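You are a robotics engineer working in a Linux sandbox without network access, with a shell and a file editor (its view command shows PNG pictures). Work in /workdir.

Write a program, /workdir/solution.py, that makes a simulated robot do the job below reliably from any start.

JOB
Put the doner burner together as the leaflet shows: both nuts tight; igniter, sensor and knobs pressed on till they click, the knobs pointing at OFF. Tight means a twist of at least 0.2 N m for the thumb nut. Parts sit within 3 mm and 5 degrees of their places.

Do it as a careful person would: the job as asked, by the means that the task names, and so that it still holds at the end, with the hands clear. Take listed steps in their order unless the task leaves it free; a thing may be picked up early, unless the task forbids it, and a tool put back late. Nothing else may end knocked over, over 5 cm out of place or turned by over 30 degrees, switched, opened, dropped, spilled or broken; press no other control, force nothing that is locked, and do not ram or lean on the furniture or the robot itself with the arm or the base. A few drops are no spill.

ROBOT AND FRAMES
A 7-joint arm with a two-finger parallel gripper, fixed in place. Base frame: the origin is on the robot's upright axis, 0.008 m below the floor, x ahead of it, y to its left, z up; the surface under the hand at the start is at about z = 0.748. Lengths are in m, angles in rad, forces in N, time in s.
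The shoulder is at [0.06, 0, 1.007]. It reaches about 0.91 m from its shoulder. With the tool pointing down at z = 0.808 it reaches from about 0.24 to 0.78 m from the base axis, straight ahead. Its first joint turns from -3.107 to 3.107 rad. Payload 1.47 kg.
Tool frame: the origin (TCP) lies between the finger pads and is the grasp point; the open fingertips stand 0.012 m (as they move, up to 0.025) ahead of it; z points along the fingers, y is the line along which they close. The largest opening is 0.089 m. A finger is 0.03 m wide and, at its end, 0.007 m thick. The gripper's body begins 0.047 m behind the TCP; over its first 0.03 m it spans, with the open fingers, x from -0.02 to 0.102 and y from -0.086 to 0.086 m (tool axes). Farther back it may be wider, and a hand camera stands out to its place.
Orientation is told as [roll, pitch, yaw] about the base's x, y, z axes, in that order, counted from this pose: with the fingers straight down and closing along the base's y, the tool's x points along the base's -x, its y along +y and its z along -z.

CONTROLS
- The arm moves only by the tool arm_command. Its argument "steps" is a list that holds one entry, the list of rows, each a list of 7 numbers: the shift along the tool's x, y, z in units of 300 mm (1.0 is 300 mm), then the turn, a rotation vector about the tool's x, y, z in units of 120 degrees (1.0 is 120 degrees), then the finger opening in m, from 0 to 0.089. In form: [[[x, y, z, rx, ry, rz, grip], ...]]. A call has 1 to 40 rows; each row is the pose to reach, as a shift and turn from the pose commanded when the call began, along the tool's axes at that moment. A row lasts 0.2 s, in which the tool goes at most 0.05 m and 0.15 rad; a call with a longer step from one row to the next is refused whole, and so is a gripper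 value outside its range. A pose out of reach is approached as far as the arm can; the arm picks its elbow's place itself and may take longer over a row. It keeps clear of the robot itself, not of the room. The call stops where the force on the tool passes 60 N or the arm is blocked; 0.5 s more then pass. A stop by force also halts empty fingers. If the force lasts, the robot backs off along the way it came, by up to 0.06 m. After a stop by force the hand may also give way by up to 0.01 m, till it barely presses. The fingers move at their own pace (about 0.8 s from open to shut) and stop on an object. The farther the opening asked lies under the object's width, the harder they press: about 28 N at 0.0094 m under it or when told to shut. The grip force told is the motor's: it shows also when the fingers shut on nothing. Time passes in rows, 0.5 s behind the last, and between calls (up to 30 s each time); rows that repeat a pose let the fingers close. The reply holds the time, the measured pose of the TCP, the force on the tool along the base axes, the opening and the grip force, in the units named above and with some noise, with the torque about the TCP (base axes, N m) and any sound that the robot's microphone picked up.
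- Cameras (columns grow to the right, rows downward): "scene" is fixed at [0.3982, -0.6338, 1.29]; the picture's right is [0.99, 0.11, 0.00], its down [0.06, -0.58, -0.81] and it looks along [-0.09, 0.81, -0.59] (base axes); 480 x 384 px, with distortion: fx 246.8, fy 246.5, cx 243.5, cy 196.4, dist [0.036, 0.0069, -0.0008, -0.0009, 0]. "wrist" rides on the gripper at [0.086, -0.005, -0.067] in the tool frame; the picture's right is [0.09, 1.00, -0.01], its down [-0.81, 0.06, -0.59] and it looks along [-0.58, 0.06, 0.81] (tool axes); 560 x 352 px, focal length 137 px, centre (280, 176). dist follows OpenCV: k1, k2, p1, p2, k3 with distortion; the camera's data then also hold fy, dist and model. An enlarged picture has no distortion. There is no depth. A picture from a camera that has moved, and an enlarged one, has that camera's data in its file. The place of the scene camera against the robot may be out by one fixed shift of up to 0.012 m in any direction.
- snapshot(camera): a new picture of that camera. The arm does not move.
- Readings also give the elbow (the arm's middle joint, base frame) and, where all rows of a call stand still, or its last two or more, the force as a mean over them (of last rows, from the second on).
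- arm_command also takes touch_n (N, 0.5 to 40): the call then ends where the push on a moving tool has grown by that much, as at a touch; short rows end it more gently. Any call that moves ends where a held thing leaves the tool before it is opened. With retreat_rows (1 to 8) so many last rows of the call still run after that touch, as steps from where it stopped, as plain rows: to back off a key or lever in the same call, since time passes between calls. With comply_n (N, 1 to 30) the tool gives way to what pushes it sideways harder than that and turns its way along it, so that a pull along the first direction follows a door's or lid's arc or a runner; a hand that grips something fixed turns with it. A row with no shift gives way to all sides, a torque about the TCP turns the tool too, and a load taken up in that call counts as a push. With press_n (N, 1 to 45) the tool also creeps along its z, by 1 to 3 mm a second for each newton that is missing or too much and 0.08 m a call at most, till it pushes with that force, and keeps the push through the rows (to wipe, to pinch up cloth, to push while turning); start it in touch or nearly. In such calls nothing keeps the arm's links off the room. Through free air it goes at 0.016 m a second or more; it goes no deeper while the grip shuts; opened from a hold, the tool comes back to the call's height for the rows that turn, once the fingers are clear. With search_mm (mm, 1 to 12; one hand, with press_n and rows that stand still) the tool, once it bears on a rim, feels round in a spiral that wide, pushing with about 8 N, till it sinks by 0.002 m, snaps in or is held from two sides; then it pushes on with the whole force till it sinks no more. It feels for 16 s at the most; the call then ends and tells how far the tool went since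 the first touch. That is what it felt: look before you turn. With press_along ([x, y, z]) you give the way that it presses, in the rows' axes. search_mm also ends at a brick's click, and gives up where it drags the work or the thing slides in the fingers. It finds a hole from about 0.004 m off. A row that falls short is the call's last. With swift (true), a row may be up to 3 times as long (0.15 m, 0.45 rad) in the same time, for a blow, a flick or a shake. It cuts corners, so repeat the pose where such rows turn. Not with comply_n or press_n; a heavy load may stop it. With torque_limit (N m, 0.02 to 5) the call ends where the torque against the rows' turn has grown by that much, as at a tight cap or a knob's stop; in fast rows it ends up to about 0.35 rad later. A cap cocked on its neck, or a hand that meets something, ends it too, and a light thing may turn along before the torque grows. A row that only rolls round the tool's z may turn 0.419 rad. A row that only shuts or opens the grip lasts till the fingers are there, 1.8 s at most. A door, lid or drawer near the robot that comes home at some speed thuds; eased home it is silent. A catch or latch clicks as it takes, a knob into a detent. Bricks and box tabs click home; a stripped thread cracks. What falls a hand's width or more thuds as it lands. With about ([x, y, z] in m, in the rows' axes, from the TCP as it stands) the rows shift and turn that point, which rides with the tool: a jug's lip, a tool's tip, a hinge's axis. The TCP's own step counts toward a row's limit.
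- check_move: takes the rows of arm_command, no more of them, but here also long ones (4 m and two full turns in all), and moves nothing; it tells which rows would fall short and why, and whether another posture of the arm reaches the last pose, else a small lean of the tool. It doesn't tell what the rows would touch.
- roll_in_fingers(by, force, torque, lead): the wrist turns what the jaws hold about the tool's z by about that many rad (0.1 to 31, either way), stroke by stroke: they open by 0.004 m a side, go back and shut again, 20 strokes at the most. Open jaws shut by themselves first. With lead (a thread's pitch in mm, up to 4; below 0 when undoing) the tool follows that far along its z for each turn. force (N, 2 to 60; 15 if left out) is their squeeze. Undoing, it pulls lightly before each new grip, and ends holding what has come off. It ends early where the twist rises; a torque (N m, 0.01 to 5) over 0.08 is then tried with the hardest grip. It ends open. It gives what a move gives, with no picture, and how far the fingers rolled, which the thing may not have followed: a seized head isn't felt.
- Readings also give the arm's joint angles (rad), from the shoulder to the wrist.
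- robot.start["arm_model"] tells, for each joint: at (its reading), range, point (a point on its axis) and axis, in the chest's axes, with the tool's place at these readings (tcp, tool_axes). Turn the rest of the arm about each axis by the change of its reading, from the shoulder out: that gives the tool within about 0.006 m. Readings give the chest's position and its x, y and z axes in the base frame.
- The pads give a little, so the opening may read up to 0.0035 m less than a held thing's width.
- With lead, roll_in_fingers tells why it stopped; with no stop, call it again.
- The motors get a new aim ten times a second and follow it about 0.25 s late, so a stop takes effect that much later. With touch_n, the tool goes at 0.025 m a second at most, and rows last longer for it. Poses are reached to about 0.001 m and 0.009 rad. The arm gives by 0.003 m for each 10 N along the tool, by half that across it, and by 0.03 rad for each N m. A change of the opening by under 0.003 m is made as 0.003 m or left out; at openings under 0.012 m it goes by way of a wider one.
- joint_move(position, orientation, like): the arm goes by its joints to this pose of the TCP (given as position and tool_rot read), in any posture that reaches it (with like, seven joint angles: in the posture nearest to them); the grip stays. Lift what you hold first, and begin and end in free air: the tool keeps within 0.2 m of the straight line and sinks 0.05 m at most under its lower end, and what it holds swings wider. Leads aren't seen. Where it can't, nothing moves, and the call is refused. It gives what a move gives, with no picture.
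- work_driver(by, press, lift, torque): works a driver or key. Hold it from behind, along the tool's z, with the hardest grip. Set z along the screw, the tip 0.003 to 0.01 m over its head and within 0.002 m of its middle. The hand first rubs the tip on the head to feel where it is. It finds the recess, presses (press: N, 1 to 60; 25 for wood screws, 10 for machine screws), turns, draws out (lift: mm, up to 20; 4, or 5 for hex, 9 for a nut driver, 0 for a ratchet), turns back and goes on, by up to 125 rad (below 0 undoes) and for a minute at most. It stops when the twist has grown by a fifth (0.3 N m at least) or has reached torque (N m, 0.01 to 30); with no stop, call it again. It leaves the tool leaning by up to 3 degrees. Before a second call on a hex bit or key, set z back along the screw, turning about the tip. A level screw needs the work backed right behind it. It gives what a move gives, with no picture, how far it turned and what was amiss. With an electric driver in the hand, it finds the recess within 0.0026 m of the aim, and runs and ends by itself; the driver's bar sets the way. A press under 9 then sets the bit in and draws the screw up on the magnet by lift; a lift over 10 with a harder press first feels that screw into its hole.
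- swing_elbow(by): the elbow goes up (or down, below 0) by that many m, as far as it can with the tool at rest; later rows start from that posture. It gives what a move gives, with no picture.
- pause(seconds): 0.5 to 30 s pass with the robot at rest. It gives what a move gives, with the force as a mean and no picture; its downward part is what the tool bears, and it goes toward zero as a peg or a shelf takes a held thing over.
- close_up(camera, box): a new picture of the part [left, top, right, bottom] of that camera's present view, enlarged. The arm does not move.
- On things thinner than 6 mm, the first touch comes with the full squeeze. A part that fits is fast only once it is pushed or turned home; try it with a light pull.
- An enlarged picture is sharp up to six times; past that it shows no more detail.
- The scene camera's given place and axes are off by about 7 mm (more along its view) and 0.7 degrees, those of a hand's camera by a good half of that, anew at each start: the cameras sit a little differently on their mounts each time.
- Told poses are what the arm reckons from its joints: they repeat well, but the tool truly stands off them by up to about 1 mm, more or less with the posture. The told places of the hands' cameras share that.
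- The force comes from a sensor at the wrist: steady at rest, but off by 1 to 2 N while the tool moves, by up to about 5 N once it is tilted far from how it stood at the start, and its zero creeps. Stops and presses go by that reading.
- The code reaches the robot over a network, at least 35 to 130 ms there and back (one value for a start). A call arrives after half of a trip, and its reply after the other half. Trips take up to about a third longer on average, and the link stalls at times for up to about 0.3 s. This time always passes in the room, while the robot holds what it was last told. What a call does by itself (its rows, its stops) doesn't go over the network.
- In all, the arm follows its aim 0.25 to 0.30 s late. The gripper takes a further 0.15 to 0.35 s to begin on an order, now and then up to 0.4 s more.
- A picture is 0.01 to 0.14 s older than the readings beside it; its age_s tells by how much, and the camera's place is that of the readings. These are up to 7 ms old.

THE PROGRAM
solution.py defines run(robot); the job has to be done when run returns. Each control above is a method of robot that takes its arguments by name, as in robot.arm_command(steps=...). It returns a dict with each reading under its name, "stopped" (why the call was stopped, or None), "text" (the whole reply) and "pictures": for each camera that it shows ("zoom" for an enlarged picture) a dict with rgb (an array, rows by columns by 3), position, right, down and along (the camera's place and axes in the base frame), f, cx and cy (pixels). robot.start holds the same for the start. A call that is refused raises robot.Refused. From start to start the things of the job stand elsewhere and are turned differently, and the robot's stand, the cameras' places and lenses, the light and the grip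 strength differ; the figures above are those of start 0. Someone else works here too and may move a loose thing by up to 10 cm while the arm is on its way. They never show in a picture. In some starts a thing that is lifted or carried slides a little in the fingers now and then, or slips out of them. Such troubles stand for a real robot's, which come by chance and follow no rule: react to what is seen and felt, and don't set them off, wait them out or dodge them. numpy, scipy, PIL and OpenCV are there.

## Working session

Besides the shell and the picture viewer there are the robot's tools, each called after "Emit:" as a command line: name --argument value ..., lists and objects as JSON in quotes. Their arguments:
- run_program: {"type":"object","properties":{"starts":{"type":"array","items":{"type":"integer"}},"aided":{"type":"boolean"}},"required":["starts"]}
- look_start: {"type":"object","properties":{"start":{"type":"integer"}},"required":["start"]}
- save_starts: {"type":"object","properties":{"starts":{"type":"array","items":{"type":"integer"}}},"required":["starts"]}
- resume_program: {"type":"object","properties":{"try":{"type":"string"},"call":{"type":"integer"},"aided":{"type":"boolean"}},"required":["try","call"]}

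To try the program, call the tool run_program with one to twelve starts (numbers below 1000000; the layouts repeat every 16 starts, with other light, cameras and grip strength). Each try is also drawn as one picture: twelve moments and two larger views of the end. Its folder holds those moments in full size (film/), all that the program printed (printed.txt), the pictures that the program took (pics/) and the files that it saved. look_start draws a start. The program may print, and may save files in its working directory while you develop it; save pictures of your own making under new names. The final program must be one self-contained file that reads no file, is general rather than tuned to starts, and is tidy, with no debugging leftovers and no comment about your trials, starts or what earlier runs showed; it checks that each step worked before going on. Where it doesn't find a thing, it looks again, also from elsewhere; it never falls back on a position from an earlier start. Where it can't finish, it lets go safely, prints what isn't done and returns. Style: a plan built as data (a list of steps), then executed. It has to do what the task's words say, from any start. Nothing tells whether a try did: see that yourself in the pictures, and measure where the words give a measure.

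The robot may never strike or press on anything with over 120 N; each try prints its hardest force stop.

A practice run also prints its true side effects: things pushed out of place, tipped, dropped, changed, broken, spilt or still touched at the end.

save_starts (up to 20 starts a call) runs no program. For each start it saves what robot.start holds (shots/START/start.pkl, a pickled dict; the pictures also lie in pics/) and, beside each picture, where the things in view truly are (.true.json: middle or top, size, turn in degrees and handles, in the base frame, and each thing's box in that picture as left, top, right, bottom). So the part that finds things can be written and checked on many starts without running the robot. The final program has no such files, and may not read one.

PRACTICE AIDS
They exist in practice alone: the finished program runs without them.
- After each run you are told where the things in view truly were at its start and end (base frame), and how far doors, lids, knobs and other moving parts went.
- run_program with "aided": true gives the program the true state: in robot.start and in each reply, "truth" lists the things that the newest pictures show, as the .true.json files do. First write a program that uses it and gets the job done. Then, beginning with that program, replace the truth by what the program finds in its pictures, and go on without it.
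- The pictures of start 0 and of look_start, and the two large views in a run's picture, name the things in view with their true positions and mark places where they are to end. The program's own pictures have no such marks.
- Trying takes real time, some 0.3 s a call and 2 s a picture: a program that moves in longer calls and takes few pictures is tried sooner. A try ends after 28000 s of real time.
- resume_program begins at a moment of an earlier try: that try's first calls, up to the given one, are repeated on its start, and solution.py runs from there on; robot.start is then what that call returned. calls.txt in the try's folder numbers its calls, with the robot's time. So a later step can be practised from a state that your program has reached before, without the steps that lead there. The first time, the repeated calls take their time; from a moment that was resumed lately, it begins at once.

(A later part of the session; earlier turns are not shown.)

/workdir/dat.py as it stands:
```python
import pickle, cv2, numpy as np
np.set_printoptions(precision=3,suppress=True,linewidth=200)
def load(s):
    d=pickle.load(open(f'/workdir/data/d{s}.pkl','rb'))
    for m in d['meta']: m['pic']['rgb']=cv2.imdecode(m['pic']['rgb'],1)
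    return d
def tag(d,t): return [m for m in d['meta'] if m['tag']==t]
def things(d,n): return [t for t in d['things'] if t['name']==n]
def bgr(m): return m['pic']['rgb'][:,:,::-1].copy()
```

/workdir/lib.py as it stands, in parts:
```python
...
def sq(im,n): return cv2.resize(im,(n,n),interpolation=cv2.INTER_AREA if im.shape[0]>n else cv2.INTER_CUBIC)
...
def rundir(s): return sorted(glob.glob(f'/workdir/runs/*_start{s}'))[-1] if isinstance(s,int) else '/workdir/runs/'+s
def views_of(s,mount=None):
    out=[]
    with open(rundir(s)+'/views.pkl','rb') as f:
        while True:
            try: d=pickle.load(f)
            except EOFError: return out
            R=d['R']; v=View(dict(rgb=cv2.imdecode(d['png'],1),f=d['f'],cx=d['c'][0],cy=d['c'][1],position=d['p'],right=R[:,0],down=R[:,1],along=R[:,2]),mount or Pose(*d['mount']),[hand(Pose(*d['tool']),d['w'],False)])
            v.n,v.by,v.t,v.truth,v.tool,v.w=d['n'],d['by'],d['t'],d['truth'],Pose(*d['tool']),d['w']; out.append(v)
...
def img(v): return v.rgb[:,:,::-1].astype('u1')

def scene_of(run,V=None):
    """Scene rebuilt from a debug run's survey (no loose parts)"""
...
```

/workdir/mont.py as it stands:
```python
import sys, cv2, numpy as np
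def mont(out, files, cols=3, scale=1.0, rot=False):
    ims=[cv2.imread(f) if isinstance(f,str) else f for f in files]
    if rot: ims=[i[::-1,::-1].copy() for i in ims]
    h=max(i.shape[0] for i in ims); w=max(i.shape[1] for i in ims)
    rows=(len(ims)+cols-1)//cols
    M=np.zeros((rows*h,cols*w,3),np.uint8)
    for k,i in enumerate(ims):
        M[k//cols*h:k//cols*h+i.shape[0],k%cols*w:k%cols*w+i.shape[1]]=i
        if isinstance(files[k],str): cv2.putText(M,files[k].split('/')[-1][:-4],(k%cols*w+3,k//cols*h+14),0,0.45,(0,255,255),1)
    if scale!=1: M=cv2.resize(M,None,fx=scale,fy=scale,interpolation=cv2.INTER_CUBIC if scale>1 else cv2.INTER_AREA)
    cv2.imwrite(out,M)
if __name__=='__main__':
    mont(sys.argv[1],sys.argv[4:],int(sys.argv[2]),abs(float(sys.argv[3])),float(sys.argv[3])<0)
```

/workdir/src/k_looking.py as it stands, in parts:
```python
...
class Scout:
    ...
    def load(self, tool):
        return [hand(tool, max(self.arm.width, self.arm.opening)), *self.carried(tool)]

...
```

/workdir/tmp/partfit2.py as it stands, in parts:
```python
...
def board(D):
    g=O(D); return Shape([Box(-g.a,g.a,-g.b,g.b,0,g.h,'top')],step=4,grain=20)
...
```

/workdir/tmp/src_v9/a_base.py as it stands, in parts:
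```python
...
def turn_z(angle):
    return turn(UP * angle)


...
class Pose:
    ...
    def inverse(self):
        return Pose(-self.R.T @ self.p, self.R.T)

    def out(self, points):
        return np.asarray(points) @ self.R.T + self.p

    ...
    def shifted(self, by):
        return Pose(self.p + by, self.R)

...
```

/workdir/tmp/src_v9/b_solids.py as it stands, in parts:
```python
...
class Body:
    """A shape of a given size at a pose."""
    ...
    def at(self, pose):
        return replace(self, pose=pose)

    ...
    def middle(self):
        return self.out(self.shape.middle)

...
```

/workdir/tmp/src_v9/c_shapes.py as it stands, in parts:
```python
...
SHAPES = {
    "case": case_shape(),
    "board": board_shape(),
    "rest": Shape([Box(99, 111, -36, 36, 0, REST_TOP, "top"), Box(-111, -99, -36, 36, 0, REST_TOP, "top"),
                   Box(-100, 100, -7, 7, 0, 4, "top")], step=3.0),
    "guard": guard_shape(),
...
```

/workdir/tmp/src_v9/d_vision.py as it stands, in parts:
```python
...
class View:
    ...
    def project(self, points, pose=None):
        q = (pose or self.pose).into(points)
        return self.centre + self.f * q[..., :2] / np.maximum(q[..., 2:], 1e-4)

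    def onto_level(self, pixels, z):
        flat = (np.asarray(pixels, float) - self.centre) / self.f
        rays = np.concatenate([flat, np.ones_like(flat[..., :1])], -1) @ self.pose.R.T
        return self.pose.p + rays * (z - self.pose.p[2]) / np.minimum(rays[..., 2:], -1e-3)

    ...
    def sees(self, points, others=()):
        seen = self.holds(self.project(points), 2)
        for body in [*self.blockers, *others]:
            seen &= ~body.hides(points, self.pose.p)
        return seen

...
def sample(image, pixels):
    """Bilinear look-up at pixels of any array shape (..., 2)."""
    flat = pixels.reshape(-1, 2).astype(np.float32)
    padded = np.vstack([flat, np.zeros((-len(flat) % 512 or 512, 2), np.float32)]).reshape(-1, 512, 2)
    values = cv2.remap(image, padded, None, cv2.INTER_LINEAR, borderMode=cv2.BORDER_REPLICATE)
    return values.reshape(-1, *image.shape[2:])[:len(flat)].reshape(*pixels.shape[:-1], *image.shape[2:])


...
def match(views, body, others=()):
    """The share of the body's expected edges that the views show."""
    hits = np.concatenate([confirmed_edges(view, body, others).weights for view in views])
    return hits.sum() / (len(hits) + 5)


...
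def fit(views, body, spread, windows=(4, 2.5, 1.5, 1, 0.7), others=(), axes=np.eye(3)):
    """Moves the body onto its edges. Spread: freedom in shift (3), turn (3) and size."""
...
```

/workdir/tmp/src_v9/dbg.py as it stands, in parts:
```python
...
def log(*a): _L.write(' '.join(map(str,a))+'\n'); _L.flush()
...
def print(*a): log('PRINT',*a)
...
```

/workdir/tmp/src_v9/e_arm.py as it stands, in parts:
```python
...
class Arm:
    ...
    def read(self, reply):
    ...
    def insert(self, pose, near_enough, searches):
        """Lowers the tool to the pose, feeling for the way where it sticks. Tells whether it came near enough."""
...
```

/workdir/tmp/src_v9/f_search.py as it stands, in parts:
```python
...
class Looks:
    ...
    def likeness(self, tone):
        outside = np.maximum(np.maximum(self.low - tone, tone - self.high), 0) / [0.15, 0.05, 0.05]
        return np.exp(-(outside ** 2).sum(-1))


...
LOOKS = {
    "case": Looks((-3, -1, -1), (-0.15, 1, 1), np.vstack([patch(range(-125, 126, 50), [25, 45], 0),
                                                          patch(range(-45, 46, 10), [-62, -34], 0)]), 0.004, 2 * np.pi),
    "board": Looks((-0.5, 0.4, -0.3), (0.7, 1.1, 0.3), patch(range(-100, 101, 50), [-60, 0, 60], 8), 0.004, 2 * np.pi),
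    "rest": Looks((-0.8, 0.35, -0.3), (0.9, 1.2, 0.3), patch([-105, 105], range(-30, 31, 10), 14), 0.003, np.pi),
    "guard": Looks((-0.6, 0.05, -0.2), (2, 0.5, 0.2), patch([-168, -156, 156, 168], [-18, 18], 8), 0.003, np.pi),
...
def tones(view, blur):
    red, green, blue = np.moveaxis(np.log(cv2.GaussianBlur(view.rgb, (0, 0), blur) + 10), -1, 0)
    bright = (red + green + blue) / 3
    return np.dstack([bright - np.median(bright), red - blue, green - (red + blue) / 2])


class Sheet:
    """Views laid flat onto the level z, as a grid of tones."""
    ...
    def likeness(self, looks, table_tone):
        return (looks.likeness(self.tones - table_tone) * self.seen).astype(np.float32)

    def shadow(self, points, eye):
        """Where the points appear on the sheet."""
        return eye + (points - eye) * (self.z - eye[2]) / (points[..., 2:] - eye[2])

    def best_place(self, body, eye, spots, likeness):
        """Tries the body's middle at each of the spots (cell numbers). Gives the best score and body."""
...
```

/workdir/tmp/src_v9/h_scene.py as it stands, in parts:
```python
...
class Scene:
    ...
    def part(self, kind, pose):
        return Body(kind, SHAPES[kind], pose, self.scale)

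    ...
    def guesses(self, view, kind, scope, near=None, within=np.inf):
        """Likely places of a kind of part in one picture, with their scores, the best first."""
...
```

```bash
cd /workdir && ./ctx 044_start311 "no longer" 8 6 2 200; echo ------; ./ctx 044_start307 "met something" 10 8 1 200
```

```text
 t622.6 swing_to<sweep [ 0.734 -0.1876 1.0669] y2.87 l0.25 q3 0.01 q7 0.00 F [-0.2 -1.1 0.5] T [0.14 0.01 0.03] w14.0 0
 t623.7 come_to_rest<close_up [ 0.7342 -0.1858 1.0666] y2.87 l0.25 q3 0.00 q7 0.00 F [-0.2 -0.6 -0.1] T [ 0.08 -0.03 0.02] w14.0 0
 t625.2 swing_to<sweep [ 0.6073 -0.4347 1.0673] y2.47 l0.25 q3 -0.03 q7 -0.01 F [ 0. -0.8 0.1] T [0.12 0.01 0.01] w14.0 0
 t626.3 come_to_rest<close_up [ 0.608 -0.434 1.0669] y2.47 l0.25 q3 -0.03 q7 -0.01 F [-0.1 -0.6 0.4] T [0.1 0.03 0. ] w14.0 0
 PICK sensor[0.6466 0.094 0.8207] yaw-91 tilt152 lean45 roll0.6 play14
 t634.8 go<fly_over [0.6303 0.0988 0.8849] y2.93 l0.79 q3 0.11 q7 1.77 F [-0.2 -0.8 0.5] T [0.1 0.03 0.09] w24.8 0
 t636.0 come_to_rest<close_up [0.6303 0.099 0.885 ] y2.93 l0.79 q3 0.11 q7 1.77 F [-0.2 -0.9 0.4] T [0.11 0.03 0.1 ] w24.8 0
 match pick v[109] 0.25 sensor[0.6464 0.0933 0.8207] yaw-89 tilt152 
PRINT sensor: the sensor is no longer where it was
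 t636.9 rise<free_hand [0.6303 0.0988 0.8912] y2.93 l0.79 q3 0.11 q7 1.74 F [-0.2 -0.7 -0.2] T [ 0.08 -0.03 0.08] w24.8 0
 t639.7 go<fly_over [0.5001 0.1708 1.0768] y-2.77 l0.00 q3 0.25 q7 -0.01 F [-0.2 -0.6 0.3] T [ 0.08 -0.02 -0.01] w24.8 0
 t640.8 come_to_rest<close_up [0.5004 0.1704 1.0765] y-2.77 l0.00 q3 0.25 q7 -0.01 F [-0. -0.6 0.1] T [ 0.05 -0.01 0. ] w24.8 0
 LARGE 0.33 rest[0.4984 0.1719 0.7539] yaw112 tilt0 0.6s
 match sight_rest v[110] 0.68 rest[0.498 0.1722 0.7541] yaw111 tilt0 
 LARGE 0.80 guard[0.5061 0.183 0.7646] yaw89 tilt0 0.4s
--
 t736.4 swing_to<sweep [ 0.7342 -0.1866 1.0672] y2.87 l0.25 q3 0.01 q7 0.00 F [-0.1 -1.3 0. ] T [ 0.17 -0.01 0.04] w24.8 0
 t737.4 come_to_rest<close_up [ 0.7351 -0.1864 1.0667] y2.87 l0.25 q3 0.01 q7 0.00 F [-0.1 -0.6 0.4] T [0.09 0.02 0.03] w24.8 0
 t739.6 swing_to<sweep [ 0.6098 -0.4342 1.0664] y2.48 l0.25 q3 -0.02 q7 -0.01 F [-0.1 -0.3 0.4] T [0.05 0. 0. ] w24.8 0
 t740.7 come_to_rest<close_up [ 0.6098 -0.4343 1.0666] y2.48 l0.25 q3 -0.02 q7 -0.01 F [-0.2 -0.5 0.2] T [ 0.08 -0.01 0.01] w24.8 0
 PICK sensor[0.6453 0.0396 0.8039] yaw152 tilt39 lean13 roll-0.9 play14
 t748.8 go<fly_over [0.6526 0.0506 0.8637] y-2.06 l0.23 q3 0.35 q7 -0.69 F [ 0. -0.4 0.3] T [ 0.08 0. -0.02] w24.8 0
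 t749.9 come_to_rest<close_up [0.6526 0.0508 0.8637] y-2.06 l0.23 q3 0.35 q7 -0.69 F [-0.2 -0.4 0.3] T [ 0.07 -0.04 0. ] w24.8 0
 match pick v[133] 0.29 sensor[0.6456 0.0395 0.8039] yaw150 tilt39 
PRINT sensor: the sensor is no longer where it was
 t751.0 rise<free_hand [0.6523 0.0508 0.8906] y-2.06 l0.23 q3 0.36 q7 -0.71 F [-0.1 -0.8 0.4] T [ 0.14 -0.01 -0.02] w24.8 0
 t753.0 go<fly_over [0.4989 0.1702 1.0753] y-2.77 l0.00 q3 0.43 q7 -0.01 F [-0.4 -1. 0.1] T [ 0.13 -0.06 -0.01] w24.8 0
 t754.1 come_to_rest<close_up [0.4993 0.1703 1.0766] y-2.77 l0.00 q3 0.43 q7 -0.02 F [-0.3 -0.9 0.4] T [ 0.15 -0.04 0. ] w24.8 0
 LARGE 0.35 rest[0.4988 0.1728 0.7539] yaw112 tilt0 0.6s
 match sight_rest v[134] 0.67 rest[0.498 0.172 0.7541] yaw111 tilt0 
 LARGE 0.79 guard[0.5065 0.1809 0.7646] yaw89 tilt0 0.3s
------
 PICK spacer[ 0.5908 -0.3152 0.7672] yaw-0 tilt0 lean0 roll-0.0 play14
 t651.6 go<fly_over [ 0.5904 -0.3151 0.8464] y2.61 l0.00 q3 -0.15 q7 -0.07 F [-0.1 0.5 0.3] T [-0.08 -0.02 0. ] w32.0 0
 t652.7 come_to_rest<close_up [ 0.5903 -0.3151 0.8465] y2.62 l0.00 q3 -0.15 q7 -0.07 F [-0. 0.7 0.3] T [-0.11 -0.01 0. ] w32.0 0
 match pick v[108] 0.93 spacer[ 0.591 -0.3154 0.7672] yaw-0 tilt0 
 t653.9 go<settle [ 0.5902 -0.3152 0.8146] y2.62 l0.00 q3 -0.15 q7 -0.08 F [-0.2 0.5 0.1] T [-0.07 -0.04 0. ] w32.0 0
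 t655.0 come_to_rest<settle [ 0.5902 -0.3154 0.8147] y2.62 l0.00 q3 -0.15 q7 -0.08 F [-0.1 0.6 0.3] T [-0.12 -0.02 0. ] w32.0 0
 t655.8 go<settle [ 0.5908 -0.3149 0.8147] y2.61 l0.01 q3 -0.15 q7 -0.07 F [-0.2 0.5 0.2] T [-0.07 -0.03 0. ] w32.0 0
 t656.8 come_to_rest<settle [ 0.5907 -0.3148 0.8146] y2.61 l0.01 q3 -0.15 q7 -0.07 F [-0.2 0.7 0.2] T [-0.1 -0.06 0. ] w32.0 0
 t658.8 lower<pick [ 0.5914 -0.3158 0.7911] y2.61 l0.00 q3 -0.14 q7 -0.07 F [0.1 0.6 1.1] T [-0.07 0.01 0.01] w32.0 0 stopped in row 6: TOUCH
 t659.8 lower<pick [ 0.5915 -0.3158 0.7911] y2.62 l0.01 q3 -0.14 q7 -0.08 F [0. 0.6 0.6] T [-0.05 0.03 0.01] w32.0 0 stopped in row 1: TOUCH
PRINT spacer 1: the fingers met something on their way to the spacer
 t661.8 rise<free_hand [ 0.5912 -0.3157 0.8859] y2.62 l0.01 q3 -0.16 q7 -0.07 F [-0.4 0.5 0.1] T [-0.07 -0.05 0. ] w32.0 0
 t665.0 go<fly_over [ 0.425 -0.0246 1.0712] y3.07 l0.00 q3 0.05 q7 -0.01 F [-0.1 0.6 0. ] T [-0.08 -0.03 0. ] w32.0 0
 t666.1 come_to_rest<close_up [ 0.425 -0.0245 1.0711] y3.07 l0.00 q3 0.05 q7 -0.01 F [-0.1 0.7 0.2] T [-0.13 0.01 0. ] w32.0 0
 LARGE 0.66 rest[ 0.4357 -0.0252 0.7538] yaw112 tilt0 0.6s
 match sight_rest v[109] 0.76 rest[ 0.4339 -0.0271 0.7538] yaw112 tilt0 
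 LARGE 0.78 guard[ 0.4123 -0.0418 0.7646] yaw107 tilt0 0.4s
 match sight_rest v[109] 0.64 guard[ 0.4115 -0.0422 0.7646] yaw107 tilt0 
 match sight_rest v[109] 0.83 guard[ 0.4121 -0.0422 0.7652] yaw107 tilt6 
```

```bash
cd /workdir && grep -nE "STEP|PRINT|RECOG|PICK|heard" runs/044_start311/log.txt | sed 's/  */ /g' | awk '/STEP sensor/{f=1} f{print} /STEP spacer 1/{exit}' | cut -c1-190; ls runs/044_start311
```

```text
339:STEP sensor cpu79
344: RECOG inspect v[87, 88] sensor[0.6375 0.0947 0.8037] yaw-90 tilt154 -> sensor[0.6556 0.1462 0.8087] yaw24 tilt37 0.56 
351: RECOG inspect v[90, 91] sensor[0.6306 0.0254 0.7528] yaw-173 tilt90 -> sensor[0.6382 0.0286 0.7797] yaw-73 tilt23 0.55 
356: RECOG inspect v[92, 93] sensor[0.6559 0.1487 0.8123] yaw0 tilt0 -> sensor[0.6466 0.094 0.8207] yaw-91 tilt152 0.70 
389: PICK sensor[0.6466 0.094 0.8207] yaw-91 tilt152 lean45 roll0.6 play14
393:PRINT sensor: the sensor is no longer where it was
403:STEP sensor cpu105
408: RECOG inspect v[111, 112] sensor[0.6466 0.094 0.8207] yaw-91 tilt152 -> sensor[0.6481 0.0347 0.8126] yaw-116 tilt153 0.59 
415: RECOG inspect v[114, 115] sensor[0.6553 0.1461 0.8123] yaw0 tilt0 -> sensor[0.6462 0.0932 0.82 ] yaw-92 tilt152 0.58 
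420: RECOG inspect v[116, 117] sensor[0.6301 0.0257 0.7528] yaw-175 tilt90 -> sensor[0.6453 0.0396 0.8039] yaw152 tilt39 0.61 
453: PICK sensor[0.6453 0.0396 0.8039] yaw152 tilt39 lean13 roll-0.9 play14
457:PRINT sensor: the sensor is no longer where it was
467:STEP sensor cpu131
472: RECOG inspect v[135, 136] sensor[0.6453 0.0396 0.8039] yaw152 tilt39 -> sensor[0.6372 0.0283 0.777 ] yaw-42 tilt160 0.59 
479: RECOG inspect v[138, 139] sensor[0.6388 0.0308 0.7948] yaw7 tilt90 -> sensor[0.6369 0.0272 0.7766] yaw-38 tilt163 0.55 
484: RECOG inspect v[140, 141] sensor[0.657 0.1451 0.8123] yaw-0 tilt0 -> sensor[0.6464 0.093 0.8198] yaw-98 tilt152 0.58 
521: RECOG inspect v[157, 158] sensor[0.6382 0.0079 0.8123] yaw0 tilt0 -> sensor[0.6373 0.0252 0.7774] yaw-35 tilt156 0.49 
558: RECOG inspect v[174, 175] sensor[ 0.7121 -0.213 0.7703] yaw0 tilt0 -> sensor[ 0.7129 -0.2146 0.7794] yaw0 tilt0 0.99 
563: RECOG inspect v[176, 177] sensor[ 0.7129 -0.2146 0.7794] yaw0 tilt0 -> sensor[ 0.713 -0.2147 0.7794] yaw0 tilt0 1.04 
564: PICK sensor[ 0.713 -0.2147 0.7794] yaw0 tilt0 lean0 roll-0.1 play14
594: RECOG check v[181, 182] sensor[0.6525 0.1491 0.8156] yaw36 tilt0 -> sensor[0.6526 0.1492 0.8156] yaw36 tilt0 1.06 
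608: t991.0 push_till_snap<click [0.6524 0.1489 0.854 ] y-2.77 l0.01 q3 0.13 q7 -0.08 F [-0.3 -2. 11.6] T [ 0.06 -0.02 -0.01] w4.3 25 heard: snap
612:STEP spacer 1 cpu167
calls.txt
film
film.png
log.txt
pics
printed.txt
solution.py
views.pkl
```

```bash
cd /workdir && grep -nE "STEP|PRINT|RECOG|PICK|heard" runs/044_start307/log.txt | sed 's/  */ /g' | awk '/STEP spacer 1/{f=1} f{print} /STEP spacer 2/{exit}' | cut -c1-190;  grep -nE "STEP|PRINT|RECOG|PICK|heard|lower<ins" runs/044_start310/log.txt | sed 's/  */ /g' | awk '/STEP guard/{f=1} f{print} /STEP nut 1/{exit}' | cut -c1-190
```

```text
426:STEP spacer 1 cpu94
431: RECOG inspect v[102, 103] spacer[ 0.3551 -0.2795 0.7579] yaw0 tilt0 -> spacer[ 0.3543 -0.2798 0.7589] yaw-0 tilt0 1.05 
432: PICK spacer[ 0.3543 -0.2798 0.7589] yaw-0 tilt0 lean0 roll0.0 play14
441:PRINT spacer 1: the fingers did not get hold of the spacer
451:STEP spacer 1 cpu97
456: RECOG inspect v[106, 107] spacer[ 0.5911 -0.3151 0.7659] yaw-0 tilt0 -> spacer[ 0.5908 -0.3152 0.7672] yaw-0 tilt0 1.07 
457: PICK spacer[ 0.5908 -0.3152 0.7672] yaw-0 tilt0 lean0 roll-0.0 play14
467:PRINT spacer 1: the fingers met something on their way to the spacer
477:STEP spacer 1 cpu99
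482: RECOG inspect v[110, 111] spacer[ 0.3543 -0.2798 0.7589] yaw-0 tilt0 -> spacer[ 0.3543 -0.2798 0.7589] yaw-0 tilt0 0.00 
489: RECOG inspect v[113, 114] spacer[ 0.4343 -0.2463 0.7579] yaw-0 tilt0 -> spacer[ 0.4343 -0.2464 0.7592] yaw-0 tilt0 1.06 
490: PICK spacer[ 0.4343 -0.2464 0.7592] yaw-0 tilt0 lean0 roll1.0 play14
519: RECOG check v[118, 119] spacer[0.6937 0.1484 0.8025] yaw94 tilt0 -> spacer[0.6941 0.1481 0.8032] yaw94 tilt0 1.03 
521:STEP spacer 2 cpu104
492:STEP guard cpu104
497: RECOG inspect v[114, 115] guard[0.4729 0.1239 0.7629] yaw87 tilt0 -> guard[0.4731 0.1237 0.7642] yaw87 tilt0 1.24 
498: PICK guard[0.4731 0.1237 0.7642] yaw87 tilt0 lean0 roll-1.2 play14
518: t788.7 lower<insert [0.7115 0.1554 0.8383] y-1.40 l0.00 q3 0.14 q7 -1.45 F [ 0. 0.1 -2. ] T [-0.07 -0.19 0.02] w58.4 28 stopped in row 11: TOUCH
519: t789.5 lower<insert [0.7114 0.156 0.8374] y-1.40 l0.00 q3 0.14 q7 -1.45 F [ 0. -0.6 -0.1] T [-0.37 -0.25 -0.02] w58.4 28
528: RECOG check v[119, 120] guard[0.7123 0.1563 0.8183] yaw100 tilt0 -> guard[0.7133 0.1577 0.8231] yaw100 tilt1 0.84 
529:PRINT guard: the guard does not sit in its place
537:STEP guard cpu117
542: RECOG inspect v[123, 124] guard[0.7133 0.1577 0.8231] yaw100 tilt1 -> guard[0.7107 0.1573 0.8229] yaw100 tilt1 1.03 
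543: PICK guard[0.7107 0.1573 0.8229] yaw100 tilt1 lean0 roll-1.5 play14
564: t852.1 lower<insert [0.7115 0.1559 0.8324] y-1.40 l0.03 q3 0.17 q7 -1.46 F [-0.6 -0.4 -0.8] T [ 0.03 -0.11 0. ] w58.4 28
573: RECOG check v[128, 129] guard[0.7121 0.1565 0.8183] yaw100 tilt0 -> guard[0.7112 0.1562 0.8186] yaw100 tilt0 0.96 
575:STEP nut 1 cpu128
```

```bash
cd /workdir && sed 's/  */ /g' runs/044_start311/log.txt | head -130 | grep -vE "^ t[0-9]" | cut -c1-260; cat tmp/v.py; cat src/dbg.py; cat lib.py
```

```text
 LARGE 0.67 case[0.6541 0.2021 0.7853] yaw-83 tilt0 12.1s
 match calibrate_on v[13, 15] 0.78 case[0.6563 0.2042 0.7897] yaw-84 tilt0 
 LARGE 0.67 board[ 0.6236 -0.1754 0.7576] yaw-65 tilt0 1.7s
 LARGE 0.29 rest[0.4988 0.1743 0.7539] yaw114 tilt0 3.7s
 LARGE 0.78 guard[0.5053 0.1818 0.7646] yaw89 tilt0 2.3s
 RECOG inspect v[32, 33] tile[0.4729 0.6825 0.7529] yaw43 tilt0 -> tile[0.4728 0.6823 0.7529] yaw43 tilt0 1.08 
 RECOG inspect v[34, 35] tile[0.7087 0.5002 0.7529] yaw19 tilt0 -> tile[0.7088 0.4999 0.7529] yaw19 tilt0 1.06 
 RECOG inspect v[36, 37] knob[ 0.6398 -0.2307 0.7675] yaw130 tilt0 -> knob[ 0.6398 -0.2305 0.7675] yaw-50 tilt0 1.06 
 RECOG inspect v[38, 39] sensor[0.6352 0.0306 0.7703] yaw0 tilt0 -> sensor[0.6375 0.0947 0.8037] yaw-90 tilt154 0.64 
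 RECOG inspect v[40, 41] igniter[ 0.6705 -0.1955 0.7783] yaw0 tilt0 -> igniter[ 0.6709 -0.1954 0.7797] yaw0 tilt0 0.90 
STEP tile 1 cpu66
 RECOG inspect v[42, 43] tile[0.5466 0.4791 0.7529] yaw171 tilt0 -> tile[0.5464 0.4792 0.7533] yaw171 tilt0 0.99 
 PICK tile[0.5464 0.4792 0.7533] yaw171 tilt0 lean0 roll0.9 play14
 match pick v[44] 0.91 tile[0.5465 0.4792 0.7533] yaw171 tilt0 
 match sight_case v[45] 0.70 case[0.6563 0.2047 0.7897] yaw-84 tilt0 
 match sight_held v[46] 0.88 tile[0.6774 0.3197 0.8674] yaw-84 tilt0 
import sys; sys.path.insert(0,'/workdir')
from lib import *
# v.py out cols run:n,n,n run:n
ims=[]
for a in sys.argv[3:]:
    r,ns=a.split(':'); V=views_of(r)
    for n in ns.split(','):
        im=img(V[int(n)]).copy(); cv2.putText(im,f'{r[4:]} {n} {V[int(n)].by}',(4,14),0,0.45,(0,255,255)); ims.append(im)
c=int(sys.argv[2])
while len(ims)%c: ims.append(ims[0]*0)
cv2.imwrite(sys.argv[1],np.vstack([np.hstack(ims[i:i+c]) for i in range(0,len(ims),c)]))


# ---- development only
import pickle, time
np.set_printoptions(precision=4,suppress=True,linewidth=200)
_L=open('log.txt','w')
def log(*a): _L.write(' '.join(map(str,a))+'\n'); _L.flush()
_SKIP=('time_s','position','tool_rot','ft_force','ft_torque','grip_width','gripper_force','joint angles','elbow','joints allow','chest','mean force','taken')
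_read=Arm.read
def _rd(s,r):
    import sys
    _read(s,r); ex=[l.split('; the commanded')[0].replace('the force on the tool changed by as much as was asked','TOUCH') for l in r['text'].split('\n') if not l.startswith(_SKIP)]
    f=sys._getframe(1); st=[]
    while f and f.f_code.co_name!='run':
        if f.f_code.co_name not in('follow','w','call','move'): st.append(f.f_code.co_name)
        f=f.f_back
    y,l=yaw_and_lean(s.pose.R); q=r['joint angles']
    log('  t%.1f'%r['time_s'],'<'.join(st[:2]),s.pose.p,'y%.2f l%.2f q3 %.2f q7 %.2f'%(y,norm(l),q[2],q[6]),'F',s.force.round(1),'T',s.torque,'w%.1f %.0f'%(s.width*1000,r['gripper_force']),*ex)
    return r
Arm.read=_rd
VIEWS=[]; TRUTH={}
_cu=Eye.close_up
def _close(s,*a,**k):
    import sys
    v=_cu(s,*a,**k); v.n=len(VIEWS)
    VIEWS.append(1)
    with open('views.pkl','ab') as f: pickle.dump(dict(n=v.n,by=sys._getframe(1).f_code.co_name,t=s.arm.reply['time_s'],png=cv2.imencode('.png',v.rgb.astype('u1'))[1],f=v.f,c=v.centre+0.5,p=v.told.p,R=v.told.R,mount=(s.mount.p,s.mount.R),tool=(s.arm.pose.p,s.arm.pose.R),w=s.arm.width,truth=TRUTH.get('last')),f)
    return v
Eye.close_up=_close
class Spy:
    def __init__(s,r): s._r=r
    def __getattr__(s,n):
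        f=getattr(s._r,n)
        if n not in('close_up','snapshot'): return f
        def w(**k):
            r=f(**k); TRUTH['last']=r.get('truth'); return r
        return w

def print(*a): log('PRINT',*a)
def _d(b):
    return None if b is None else '%s%s yaw%.0f tilt%.0f'%(b.kind,b.middle,np.degrees(bearing(b.pose.R[:,0])),np.degrees(angle_between(b.axis,UP)))
_NM={'tile':'burner tile','spacer':'spacer','nut':'thumb nut','knob':'gas knob','igniter':'spark igniter','sensor':'flame sensor','guard':'burner guard','case':'burner case'}
def _t(b):
    T=[t for t in TRUTH.get('last') or [] if t['name']==_NM.get(b.kind)]
    if not T: return ''
    t=min(T,key=lambda t:norm(t['centre']-b.middle)); return 'TRUE d%s yaw%d tilt%d'%(((t['centre']-b.middle)*1000).round(1),t['yaw'],t['tilt'])
_match=match
def match(views,body,others=()):
    import sys
    m=_match(views,body,others); f=sys._getframe(1)
    if f.f_code.co_name[0]!='<' and f.f_code.co_name not in('merit','recognise'): log('    match',f.f_code.co_name,'v%s'%[v.n for v in views][-2:],'%.2f'%m,_d(body),_t(body))
    return m
def _wrap(cls,name,pre=None,post=None):
    f=getattr(cls,name)
    def w(s,*a,**k):
        if pre: log(*pre(s,*a,**k))
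        r=f(s,*a,**k)
        if post: log(*post(s,r,*a,**k))
        return r
    setattr(cls,name,w)
_T0=time.process_time()
_wrap(Fitter,'do',lambda s,st:('STEP',st.name,'cpu%.0f'%(time.process_time()-_T0)))
_wrap(Scene,'recognise',None,lambda s,r,V,g:('  RECOG',{'check':'check'}.get(__import__('sys')._getframe(2).f_code.co_name,'inspect'),'v%s'%[v.n for v in V],_d(g),'->',_d(r[1]),'%.2f'%r[0],_t(r[1])))
_wrap(Fitter,'check',None,lambda s,r,st:('  CHECKED',st.name,'%.1f'%r))
_wrap(Strokes,'turn',None,lambda s,r,l,tw,p:('  TWIST' if tw>0.2 else '  stroke',tw,r,'%.1f'%s.turned))
_wrap(Fitter,'pick',lambda s,p,g:('  PICK',_d(p),'lean%.0f roll%.1f play%.0f'%(np.degrees(angle_between(-UP,g.tool.R[:,2])),roll(g.tool),1000*(g.opening-g.width))))
_wrap(Fitter,'set_down',lambda s,*a:('  SETDOWN',s.held.kind))
_run=run
def run(robot):
    import traceback
    try: _run(Spy(robot))
    except Exception: log('CRASH',traceback.format_exc())
    log('END')
_wrap(Fitter,'drag',lambda s,p:('PRINT DRAG',_d(p)))
_wrap(Fitter,'sight_rest',None,lambda s,r:('  REST',_d(s.scene.rest),[(t['centre'],t['yaw']) for t in TRUTH.get('last') or [] if t['name']=='guard rest']))
_fl=find_large
def find_large(kind,*a):
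    t=time.process_time(); r=_fl(kind,*a); log('  LARGE','%.2f'%r[0],_d(r[1]),'%.1fs'%(time.process_time()-t)); return r
"""offline helpers: exec source pieces, draw overlays"""
import sys, glob, time, json
from dat import *
from mont import mont
for _f in sorted(glob.glob('/workdir/src/[a-y]_*.py')): exec(compile(open(_f).read(),_f,'exec'))
def draw(view,bodies,others=(),k=2,crop=None,found=False):
    im=cv2.resize(np.clip(view.rgb,0,255).astype('u1')[:,:,::-1],None,fx=k,fy=k,interpolation=cv2.INTER_CUBIC).copy()
    for b in bodies:
        e=find_edges(view,b,0.8*MM,[o for o in others if o is not b])
        for p,w in zip(e.pixels,e.weights):
            x,y=np.round((p+0.5)*k-0.5).astype(int); im[y:y+1+(k>1),x:x+1+(k>1)]=(0,255,0) if w>0.4 else (0,0,255)
    if crop:
        c=((view.project(bodies[0].middle)+0.5)*k).astype(int); h=int(crop/view.pixel_size(bodies[0].middle)*k/2)
        im=cv2.getRectSubPix(im,(2*h,2*h),(float(c[0]),float(c[1])))
    return im
def sq(im,n): return cv2.resize(im,(n,n),interpolation=cv2.INTER_AREA if im.shape[0]>n else cv2.INTER_CUBIC)
from scipy.spatial import cKDTree
def _all(shape,eye): return np.vstack([shape.fixed,shape.marks]+[e for s in shape.solids for e in s.contour(eye,shape.step)])[:,:3]
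def dims_step(make,D,free,groups,window,spread):
    """groups: list of (views, body); one Gauss-Newton step of shape dims, eliminating each group's pose (spread: 7 or 13 with mount)"""
    base=make(D); pert=[make({**D,k:D[k]+1e-4}) for k in free]
    H=np.eye(len(free))*1e-2; g=np.zeros(len(free)); n=len(spread)
    for views,b in groups:
        b=replace(b,shape=base); Js=[];Es=[];Ws=[]
        for v in views:
            e=find_edges(v,b,window*MM)
            if len(e.local)==0: continue
            eye=b.into(v.pose.p); A=_all(base,eye); idx=cKDTree(A).query(e.local)[1]
            r=edge_errors(v,b,e); J=[]
            for sh in pert:
                B=_all(sh,eye)
                loc=B[idx] if len(B)==len(A) else e.local
                J.append((edge_errors(v,b,replace(e,local=loc))-r)/1e-4)
            for d in np.eye(13)[:n]*1e-6:
                J.append((edge_errors(v,displaced(b,d),e,v.pose*Pose(d[7:10],turn(d[10:])))-r)/1e-6)
            tol=np.maximum(0.3*window*MM,0.4*e.sizes)
            Js.append(np.array(J).T);Es.append(r);Ws.append(e.weights/(1+(r/tol)**2)/(3*tol)**2)
        J=np.vstack(Js);r=np.concatenate(Es);w=np.concatenate(Ws)
        A=(J.T*w)@J; a=J.T@(w*r); m=len(free)
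        C=A[m:,m:]+np.diag(1/np.maximum(spread,1e-9)**2)
        H+=A[:m,:m]-A[:m,m:]@np.linalg.solve(C,A[m:,:m]); g+=a[:m]-A[:m,m:]@np.linalg.solve(C,a[m:])
    st=-np.linalg.solve(H,g)
    return {**D,**{k:D[k]+1.3*s for k,s in zip(free,st)}}
def showD(D): print({k:round(float(v),2) for k,v in D.items()})

def calib(s):
    c=pickle.load(open('/workdir/tmp/cal.pkl','rb'))[s]; return Pose(c[0],c[1])
def true_body(kind,shape,t,sc):
    return Body(kind,shape,Pose(np.array([*t['centre'][:2],t['foot_top_z'][0]]),turn_z(np.radians(t['yaw']))),sc)

def rundir(s): return sorted(glob.glob(f'/workdir/runs/*_start{s}'))[-1] if isinstance(s,int) else '/workdir/runs/'+s
def views_of(s,mount=None):
    out=[]
    with open(rundir(s)+'/views.pkl','rb') as f:
        while True:
            try: d=pickle.load(f)
            except EOFError: return out
            R=d['R']; v=View(dict(rgb=cv2.imdecode(d['png'],1),f=d['f'],cx=d['c'][0],cy=d['c'][1],position=d['p'],right=R[:,0],down=R[:,1],along=R[:,2]),mount or Pose(*d['mount']),[hand(Pose(*d['tool']),d['w'],False)])
            v.n,v.by,v.t,v.truth,v.tool,v.w=d['n'],d['by'],d['t'],d['truth'],Pose(*d['tool']),d['w']; out.append(v)
NAMES={'burner tile':'tile','spacer':'spacer','thumb nut':'nut','gas knob':'knob','spark igniter':'igniter','flame sensor':'sensor','parts board':'board','burner guard':'guard','guard rest':'rest','burner case':'case','burner leaflet':'leaflet'}
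def truths(V): return list({(t['name'],*t['centre']):t for v in V for t in v.truth or []}.values())
def mosaic(V,z,cell=0.002,bodies=()):
    global tones
    old=tones; tones=lambda v,b:cv2.GaussianBlur(v.rgb,(0,0),b); S=Sheet(V,z,cell); tones=old
    im=S.tones[:,:,::-1].astype('u1').copy()
    for b in bodies:
        if b is None: continue
        ij=np.round((b.cloud-S.points[0,0])[:,1::-1]/cell).astype('i4'); cv2.polylines(im,[cv2.convexHull(ij)],True,(0,255,0))
    return im[::-1,::-1].copy()
def img(v): return v.rgb[:,:,::-1].astype('u1')

def scene_of(run,V=None):
    """Scene rebuilt from a debug run's survey (no loose parts)"""
    import os
    V=V or views_of(run); mount=V[-1].told.inverse()*V[-1].pose
    S=[v for v in V if v.by=='sweep'][:15]; C=[v for v in V if v.by in('get_bearings','calibrate_on')][:7]
    for v in S+C: v.pose=v.told*mount
    fn=f'/workdir/tmp/scene_{rundir(run).split("/")[-1]}.pkl'
    if os.path.exists(fn): tone,p,R,sc,rest=pickle.load(open(fn,'rb'))
    else:
        sheet=Sheet(S,0.742,0.004); ahead=sheet.seen&(norm(sheet.points[...,:2]-[0.55,0])<0.35); tone=np.median(sheet.tones[ahead],0)*[0,1,1]
        _,case=find_large('case',S,0.742,tone,[0.97,1.03],lambda p:norm((p-SHOULDER)[...,:2])<0.85)
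        case=fit(C,case,[.05,.05,.05,0,0,.2,.1],(14,12,10,8,6,5,4,3,2,2,1.5,1,1)); p,R,sc,rest=case.pose.p,case.pose.R,case.scale,None
    old=Scene.large
    if rest is not None: Scene.large=lambda s,k,*a:rest[k] and Body(k,SHAPES[k],Pose(*rest[k][:2]),rest[k][2])
    scene=Scene(S,tone,Body('case',SHAPES['case'],Pose(p,R),sc)); Scene.large=old
    pickle.dump((tone,p,R,sc,{k:b and (b.pose.p,b.pose.R,b.scale) for k,b in (('board',scene.board),('rest',scene.rest))}),open(fn,'wb'))
    return scene
def logged(run,fn):
    """(view numbers, kind, middle) of the match lines of a function"""
    import re; out={}
    for l in open(rundir(run)+'/log.txt'):
        m=re.match(r'\s+match %s v\[(.*?)\] \S+ (\w+)\[(.*?)\]'%fn,l)
        if m: out[m[1]]=([int(x) for x in m[1].split(',')],m[2],np.array(m[3].split(),float))
    return list(out.values())
def true_near(V,kind,p):
    T=[t for v in V for t in v.truth or [] if NAMES.get(t['name'])==kind]
    return min(T,key=lambda t:norm(t['centre']-p)) if T else None
def body_at(scene,kind,t):
    b=scene.part(kind,Pose(R=turn_z(np.radians(t['yaw'])))); return b.at(b.pose.shifted(t['centre']-b.middle))
```

```bash
cd /workdir && python3 - <<'E'
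import re
s=open('lib.py').read()
a=s.index('def scene_of'); b=s.index('def logged')
new='''def scene_of(run,V=None):
    """Scene rebuilt from a debug run's survey (no loose parts)"""
    import os,re
    V=V or views_of(run); mount=V[-1].told.inverse()*V[-1].pose
    S=[v for v in V if v.by=='sweep'][:15]; C=[v for v in V if v.by in('get_bearings','calibrate_on')][-7:]
    for v in S+C: v.pose=v.told*mount
    fn=f'/workdir/tmp/scene2_{rundir(run).split("/")[-1]}.pkl'
    if os.path.exists(fn): p,R,sc,rest=pickle.load(open(fn,'rb'))
    else:
        m=[re.search(r'case\\[(.*?)\\] yaw(\\S+)',l) for l in open(rundir(run)+'/log.txt') if 'match calibrate_on' in l or 'match get_bearings' in l][-1]
        case=Body('case',SHAPES['case'],Pose(R=turn_z(np.radians(float(m[2])))),1.0); case=case.at(case.pose.shifted(np.array(m[1].split(),float)-case.middle))
        case=fit(C,case,[.05,.05,.05,0,0,.2,.1],(14,12,10,8,6,5,4,3,2,2,1.5,1,1)); p,R,sc,rest=case.pose.p,case.pose.R,case.scale,None
    old=Scene.large
    if rest is not None: Scene.large=lambda s,k,*a:rest[k] and Body(k,SHAPES[k],Pose(*rest[k][:2]),rest[k][2])
    scene=Scene(S,Body('case',SHAPES['case'],Pose(p,R),sc)); Scene.large=old
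    pickle.dump((p,R,sc,{k:b and (b.pose.p,b.pose.R,b.scale) for k,b in (('board',scene.board),('rest',scene.rest))}),open(fn,'wb'))
    return scene
'''
open('lib.py','w').write(s[:a]+new+s[b:])
E
cat > tmp/s311.py <<'E'
import sys; sys.path.insert(0,'/workdir')
from lib import *
np.set_printoptions(precision=3,suppress=True,linewidth=200)
run='044_start311'; V=views_of(run); sc=scene_of(run,V)
b=sc.part('sensor',Pose()); b=b.at(b.pose.shifted(np.array([0.713,-0.2147,0.7794])-b.middle))
print('board',sc.board.middle,'tone',sc.table_tone,'table z',sc.table_z)
ims=[]
for v in V:
    if v.by=='sweep' and v.sees(b.middle[None])[0]:
        sw=b.out(LOOKS['sensor'].swatches)
        tone=np.median(sample(tones(v,1),v.project(sw)),0)-sc.table_tone
        sh=v.onto_level(v.project(b.middle),sc.table_z+0.012)
        cells=(sh-sc.sheet.points[0,0])[...,1::-1]/sc.sheet.cell
        g=sc.guesses(v,'sensor',1)
        print(v.n,'px',v.project(b.middle),'tone',tone,'like %.2f'%LOOKS['sensor'].likeness(tone),'inland',sample(sc.inland,cells[None]),'match %.2f'%match([v],b),[(round(float(s),2),x.middle) for s,x in g[:3]])
        ims.append(img(v))
cv2.imwrite('tmp/a.png',np.vstack([np.hstack([ims[0],ims[1]]),np.hstack(ims[-2:])]))
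E
python3 tmp/s311.py
```

```text
board [ 0.619 -0.175  0.758] tone [ 0.    -0.232  0.006] table z 0.7470746077234762
30 px [327.217 287.605] tone [ 0.213  0.695 -0.097] like 0.03 inland [0.235] match 0.68 []
107 px [327.956 285.011] tone [ 0.091  0.715 -0.136] like 0.18 inland [0.235] match 0.65 []
131 px [328.246 284.926] tone [ 0.182  0.733 -0.114] like 0.31 inland [0.235] match 0.70 []
155 px [327.423 286.206] tone [ 0.107  0.722 -0.14 ] like 0.26 inland [0.235] match 0.71 []
173 px [115.343 212.14 ] tone [-0.226  0.822 -0.148] like 1.00 inland [0.239] match 0.75 [(0.52, array([ 0.712, -0.214,  0.77 ])), (0.51, array([ 0.713, -0.216,  0.778])), (0.33, array([ 0.712, -0.211,  0.77 ]))]
```

View /workdir/tmp/a.png

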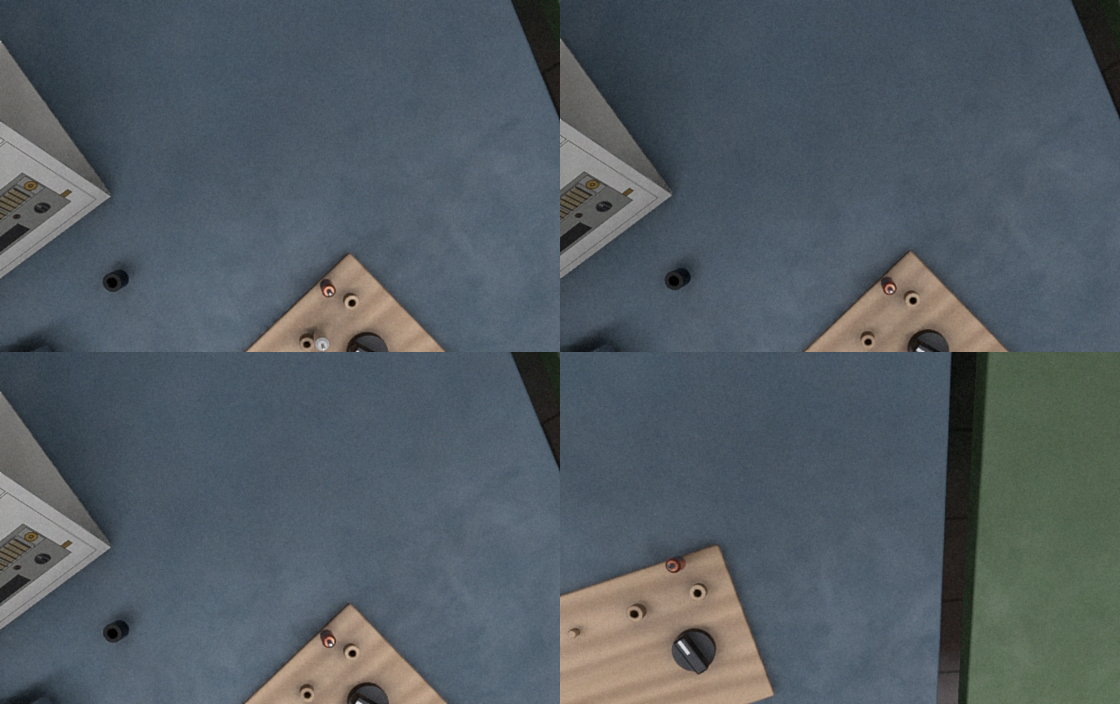

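```bash
cd /workdir && for d in runs/03[578]_* runs/04[14]_*; do n=$(grep -c "swing_to<sweep" $d/log.txt); low=$(awk '/^STEP/{exit} /RECOG/{print}' $d/log.txt | sed 's/  */ /g' | awk '{g=$NF; if (g<0.76) {match($0,/-> [a-z]+/); printf "%s %s; ", substr($0,RSTART+3,RLENGTH-3), g}}'); echo "$(basename $d) sweepmoves=$n slips=$(grep -c 'slipped' $d/log.txt) low: $low"; done | awk '!/sweepmoves=1[5-8] slips=[0-9] low: $/' | head -60
```

```text
037_start111 sweepmoves=15 slips=0 low: tile 0.75; tile 0.57; tile 0.48; tile 0.69; tile 0.50; tile 0.64; 
038_start121 sweepmoves=15 slips=0 low: sensor 0.50; 
038_start125 sweepmoves=60 slips=0 low: guard 0.15; tile 0.23; tile 0.30; tile 0.27; tile 0.21; tile 0.22; tile 0.29; knob 0.27; knob 0.43; knob 0.37; knob 0.26; knob 0.48; knob 0.29; spacer 0.30; spacer 0.30; spacer 0.13; spacer 0.28; spacer 0.27; spacer 0.15; igniter 0.26; igniter 0.36; igniter 0.24; igniter 0.25; igniter 0.31; igniter 0.22; 
038_start130 sweepmoves=75 slips=0 low: nut 0.32; 
044_start308 sweepmoves=16 slips=0 low: igniter 0.46; 
044_start311 sweepmoves=80 slips=0 low: sensor 0.64; 
```

```bash
cd /workdir && cat > tmp/s311b.py <<'E'
import sys; sys.path.insert(0,'/workdir')
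from lib import *
np.set_printoptions(precision=3,suppress=True,linewidth=200)
run='044_start311'; V=views_of(run); sc=scene_of(run,V)
b=sc.part('sensor',Pose()); b=b.at(b.pose.shifted(np.array([0.713,-0.2147,0.7794])-b.middle))
looks=LOOKS['sensor']; ims=[]
for n in (30,107,131,155,173):
    v=V[n]; sheet=Sheet([v],sc.table_z+0.012,looks.cell); like=sheet.likeness(looks,sc.table_tone)
    u=ndimage.uniform_filter(like,8); c=np.round((sheet.shadow(b.middle,v.pose.p)-sheet.points[0,0])[:2]/looks.cell).astype(int)
    sl=np.s_[c[0]-20:c[0]+20,c[1]-20:c[1]+20]
    m=np.zeros(like.shape,bool); m[sl]=1
    print(n,'max filtered %.2f'%u[sl].max(),'cells>0.55',(u>0.55).sum(),'>0.35',(u>0.35).sum(),'score',sheet.best_place(b,v.pose.p,np.flatnonzero(m),like)[0])
    px=v.project(b.middle); crop=cv2.getRectSubPix(img(v),(46,46),tuple(map(float,px)))
    ims.append(np.vstack([sq(crop,200),sq(np.dstack([like[sl][::-1,::-1]*255]*3).astype('u1'),200)]))
cv2.imwrite('tmp/a.png',np.hstack(ims))
E
python3 tmp/s311b.py
```

```text
30 max filtered 0.37 cells>0.55 14 >0.35 49 score 0.31712916
107 max filtered 0.40 cells>0.55 16 >0.35 76 score 0.33667076
131 max filtered 0.42 cells>0.55 11 >0.35 91 score 0.31537938
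155 max filtered 0.47 cells>0.55 16 >0.35 95 score 0.36316323
173 max filtered 0.75 cells>0.55 31 >0.35 118 score 0.5159654
```

View /workdir/tmp/a.png

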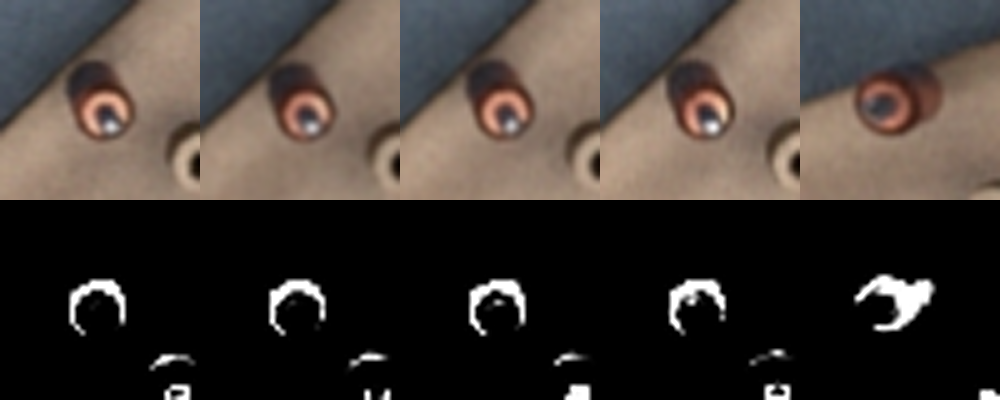

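```bash
cd /workdir && cp -r src tmp/src_v10 && cat tmp/ed.py && awk '/^STEP/{n++} n>4{exit} /RECOG|STEP|PRINT/{print}' runs/037_start111/log.txt | sed 's/  */ /g' | cut -c1-170 | head -40
```

```text
def sub(f,a,b):
    s=open(f).read(); assert s.count(a)==1,(f,a,s.count(a)); open(f,'w').write(s.replace(a,b))
def between(f,a,b,new):
    s=open(f).read(); i=s.index(a); j=s.index(b,i) if b else len(s); open(f,'w').write(s[:i]+new+s[j:])
A,B,C,D,E,F,G,H,I,J,K,L,M=sorted(__import__('glob').glob('/workdir/src/[a-y]_*.py'))
 RECOG inspect v[29, 30] tile[0.5557 0.4307 0.7409] yaw60 tilt0 -> tile[0.5565 0.4296 0.7409] yaw61 tilt0 0.75 
 RECOG inspect v[31, 32] tile[0.5438 0.0546 0.7409] yaw-3 tilt0 -> tile[0.5548 0.0531 0.7748] yaw-85 tilt46 0.57 
 RECOG inspect v[33, 34] tile[ 0.5322 -0.196 0.7409] yaw176 tilt0 -> tile[ 0.5376 -0.1978 0.7666] yaw87 tilt3 0.48 
 RECOG inspect v[35, 36] tile[ 0.5449 -0.0286 0.7409] yaw87 tilt0 -> tile[ 0.5674 -0.0462 0.7778] yaw70 tilt75 0.69 
 RECOG inspect v[37, 38] tile[ 0.5322 -0.163 0.7409] yaw86 tilt0 -> tile[ 0.5481 -0.1861 0.7797] yaw64 tilt35 0.50 
 RECOG inspect v[39, 40] tile[ 0.5406 -0.0882 0.7409] yaw86 tilt0 -> tile[ 0.5611 -0.1347 0.7731] yaw69 tilt73 0.64 
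 RECOG inspect v[41, 42] sensor[ 0.6609 -0.4234 0.7666] yaw0 tilt0 -> sensor[ 0.6597 -0.4239 0.7682] yaw-0 tilt0 0.95 
 RECOG inspect v[43, 44] igniter[ 0.6317 -0.4612 0.7671] yaw-0 tilt0 -> igniter[ 0.6313 -0.4613 0.7692] yaw-0 tilt1 0.84 
STEP tile 1 cpu122
 RECOG inspect v[45, 46] tile[0.5476 0.1961 0.7409] yaw69 tilt0 -> tile[0.5475 0.1974 0.7438] yaw69 tilt2 0.78 
 RECOG check v[52, 53] tile[0.7142 0.0525 0.7843] yaw-80 tilt0 -> tile[0.7127 0.0542 0.7843] yaw-80 tilt0 0.85 
STEP tile 2 cpu143
 RECOG inspect v[55, 56] tile[0.3311 0.1176 0.7409] yaw166 tilt0 -> tile[0.3294 0.1186 0.7424] yaw166 tilt0 0.89 
 RECOG check v[60, 61] tile[ 0.7262 -0.0149 0.7843] yaw100 tilt0 -> tile[ 0.7265 -0.0137 0.7853] yaw101 tilt1 0.88 
STEP tile 3 cpu159
 RECOG inspect v[63, 64] tile[0.6546 0.2906 0.7409] yaw158 tilt0 -> tile[0.6534 0.2921 0.7427] yaw158 tilt0 0.88 
 RECOG check v[68, 69] tile[ 0.738 -0.0818 0.7843] yaw100 tilt0 -> tile[ 0.7384 -0.0814 0.785 ] yaw101 tilt1 0.92 
STEP tile 4 cpu161
 RECOG inspect v[71, 72] tile[0.5565 0.4296 0.7409] yaw61 tilt0 -> tile[0.5563 0.4302 0.7431] yaw61 tilt1 0.84 
 RECOG check v[76, 77] tile[ 0.7504 -0.1489 0.7843] yaw-80 tilt0 -> tile[ 0.7498 -0.149 0.7851] yaw-80 tilt1 0.92 
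```

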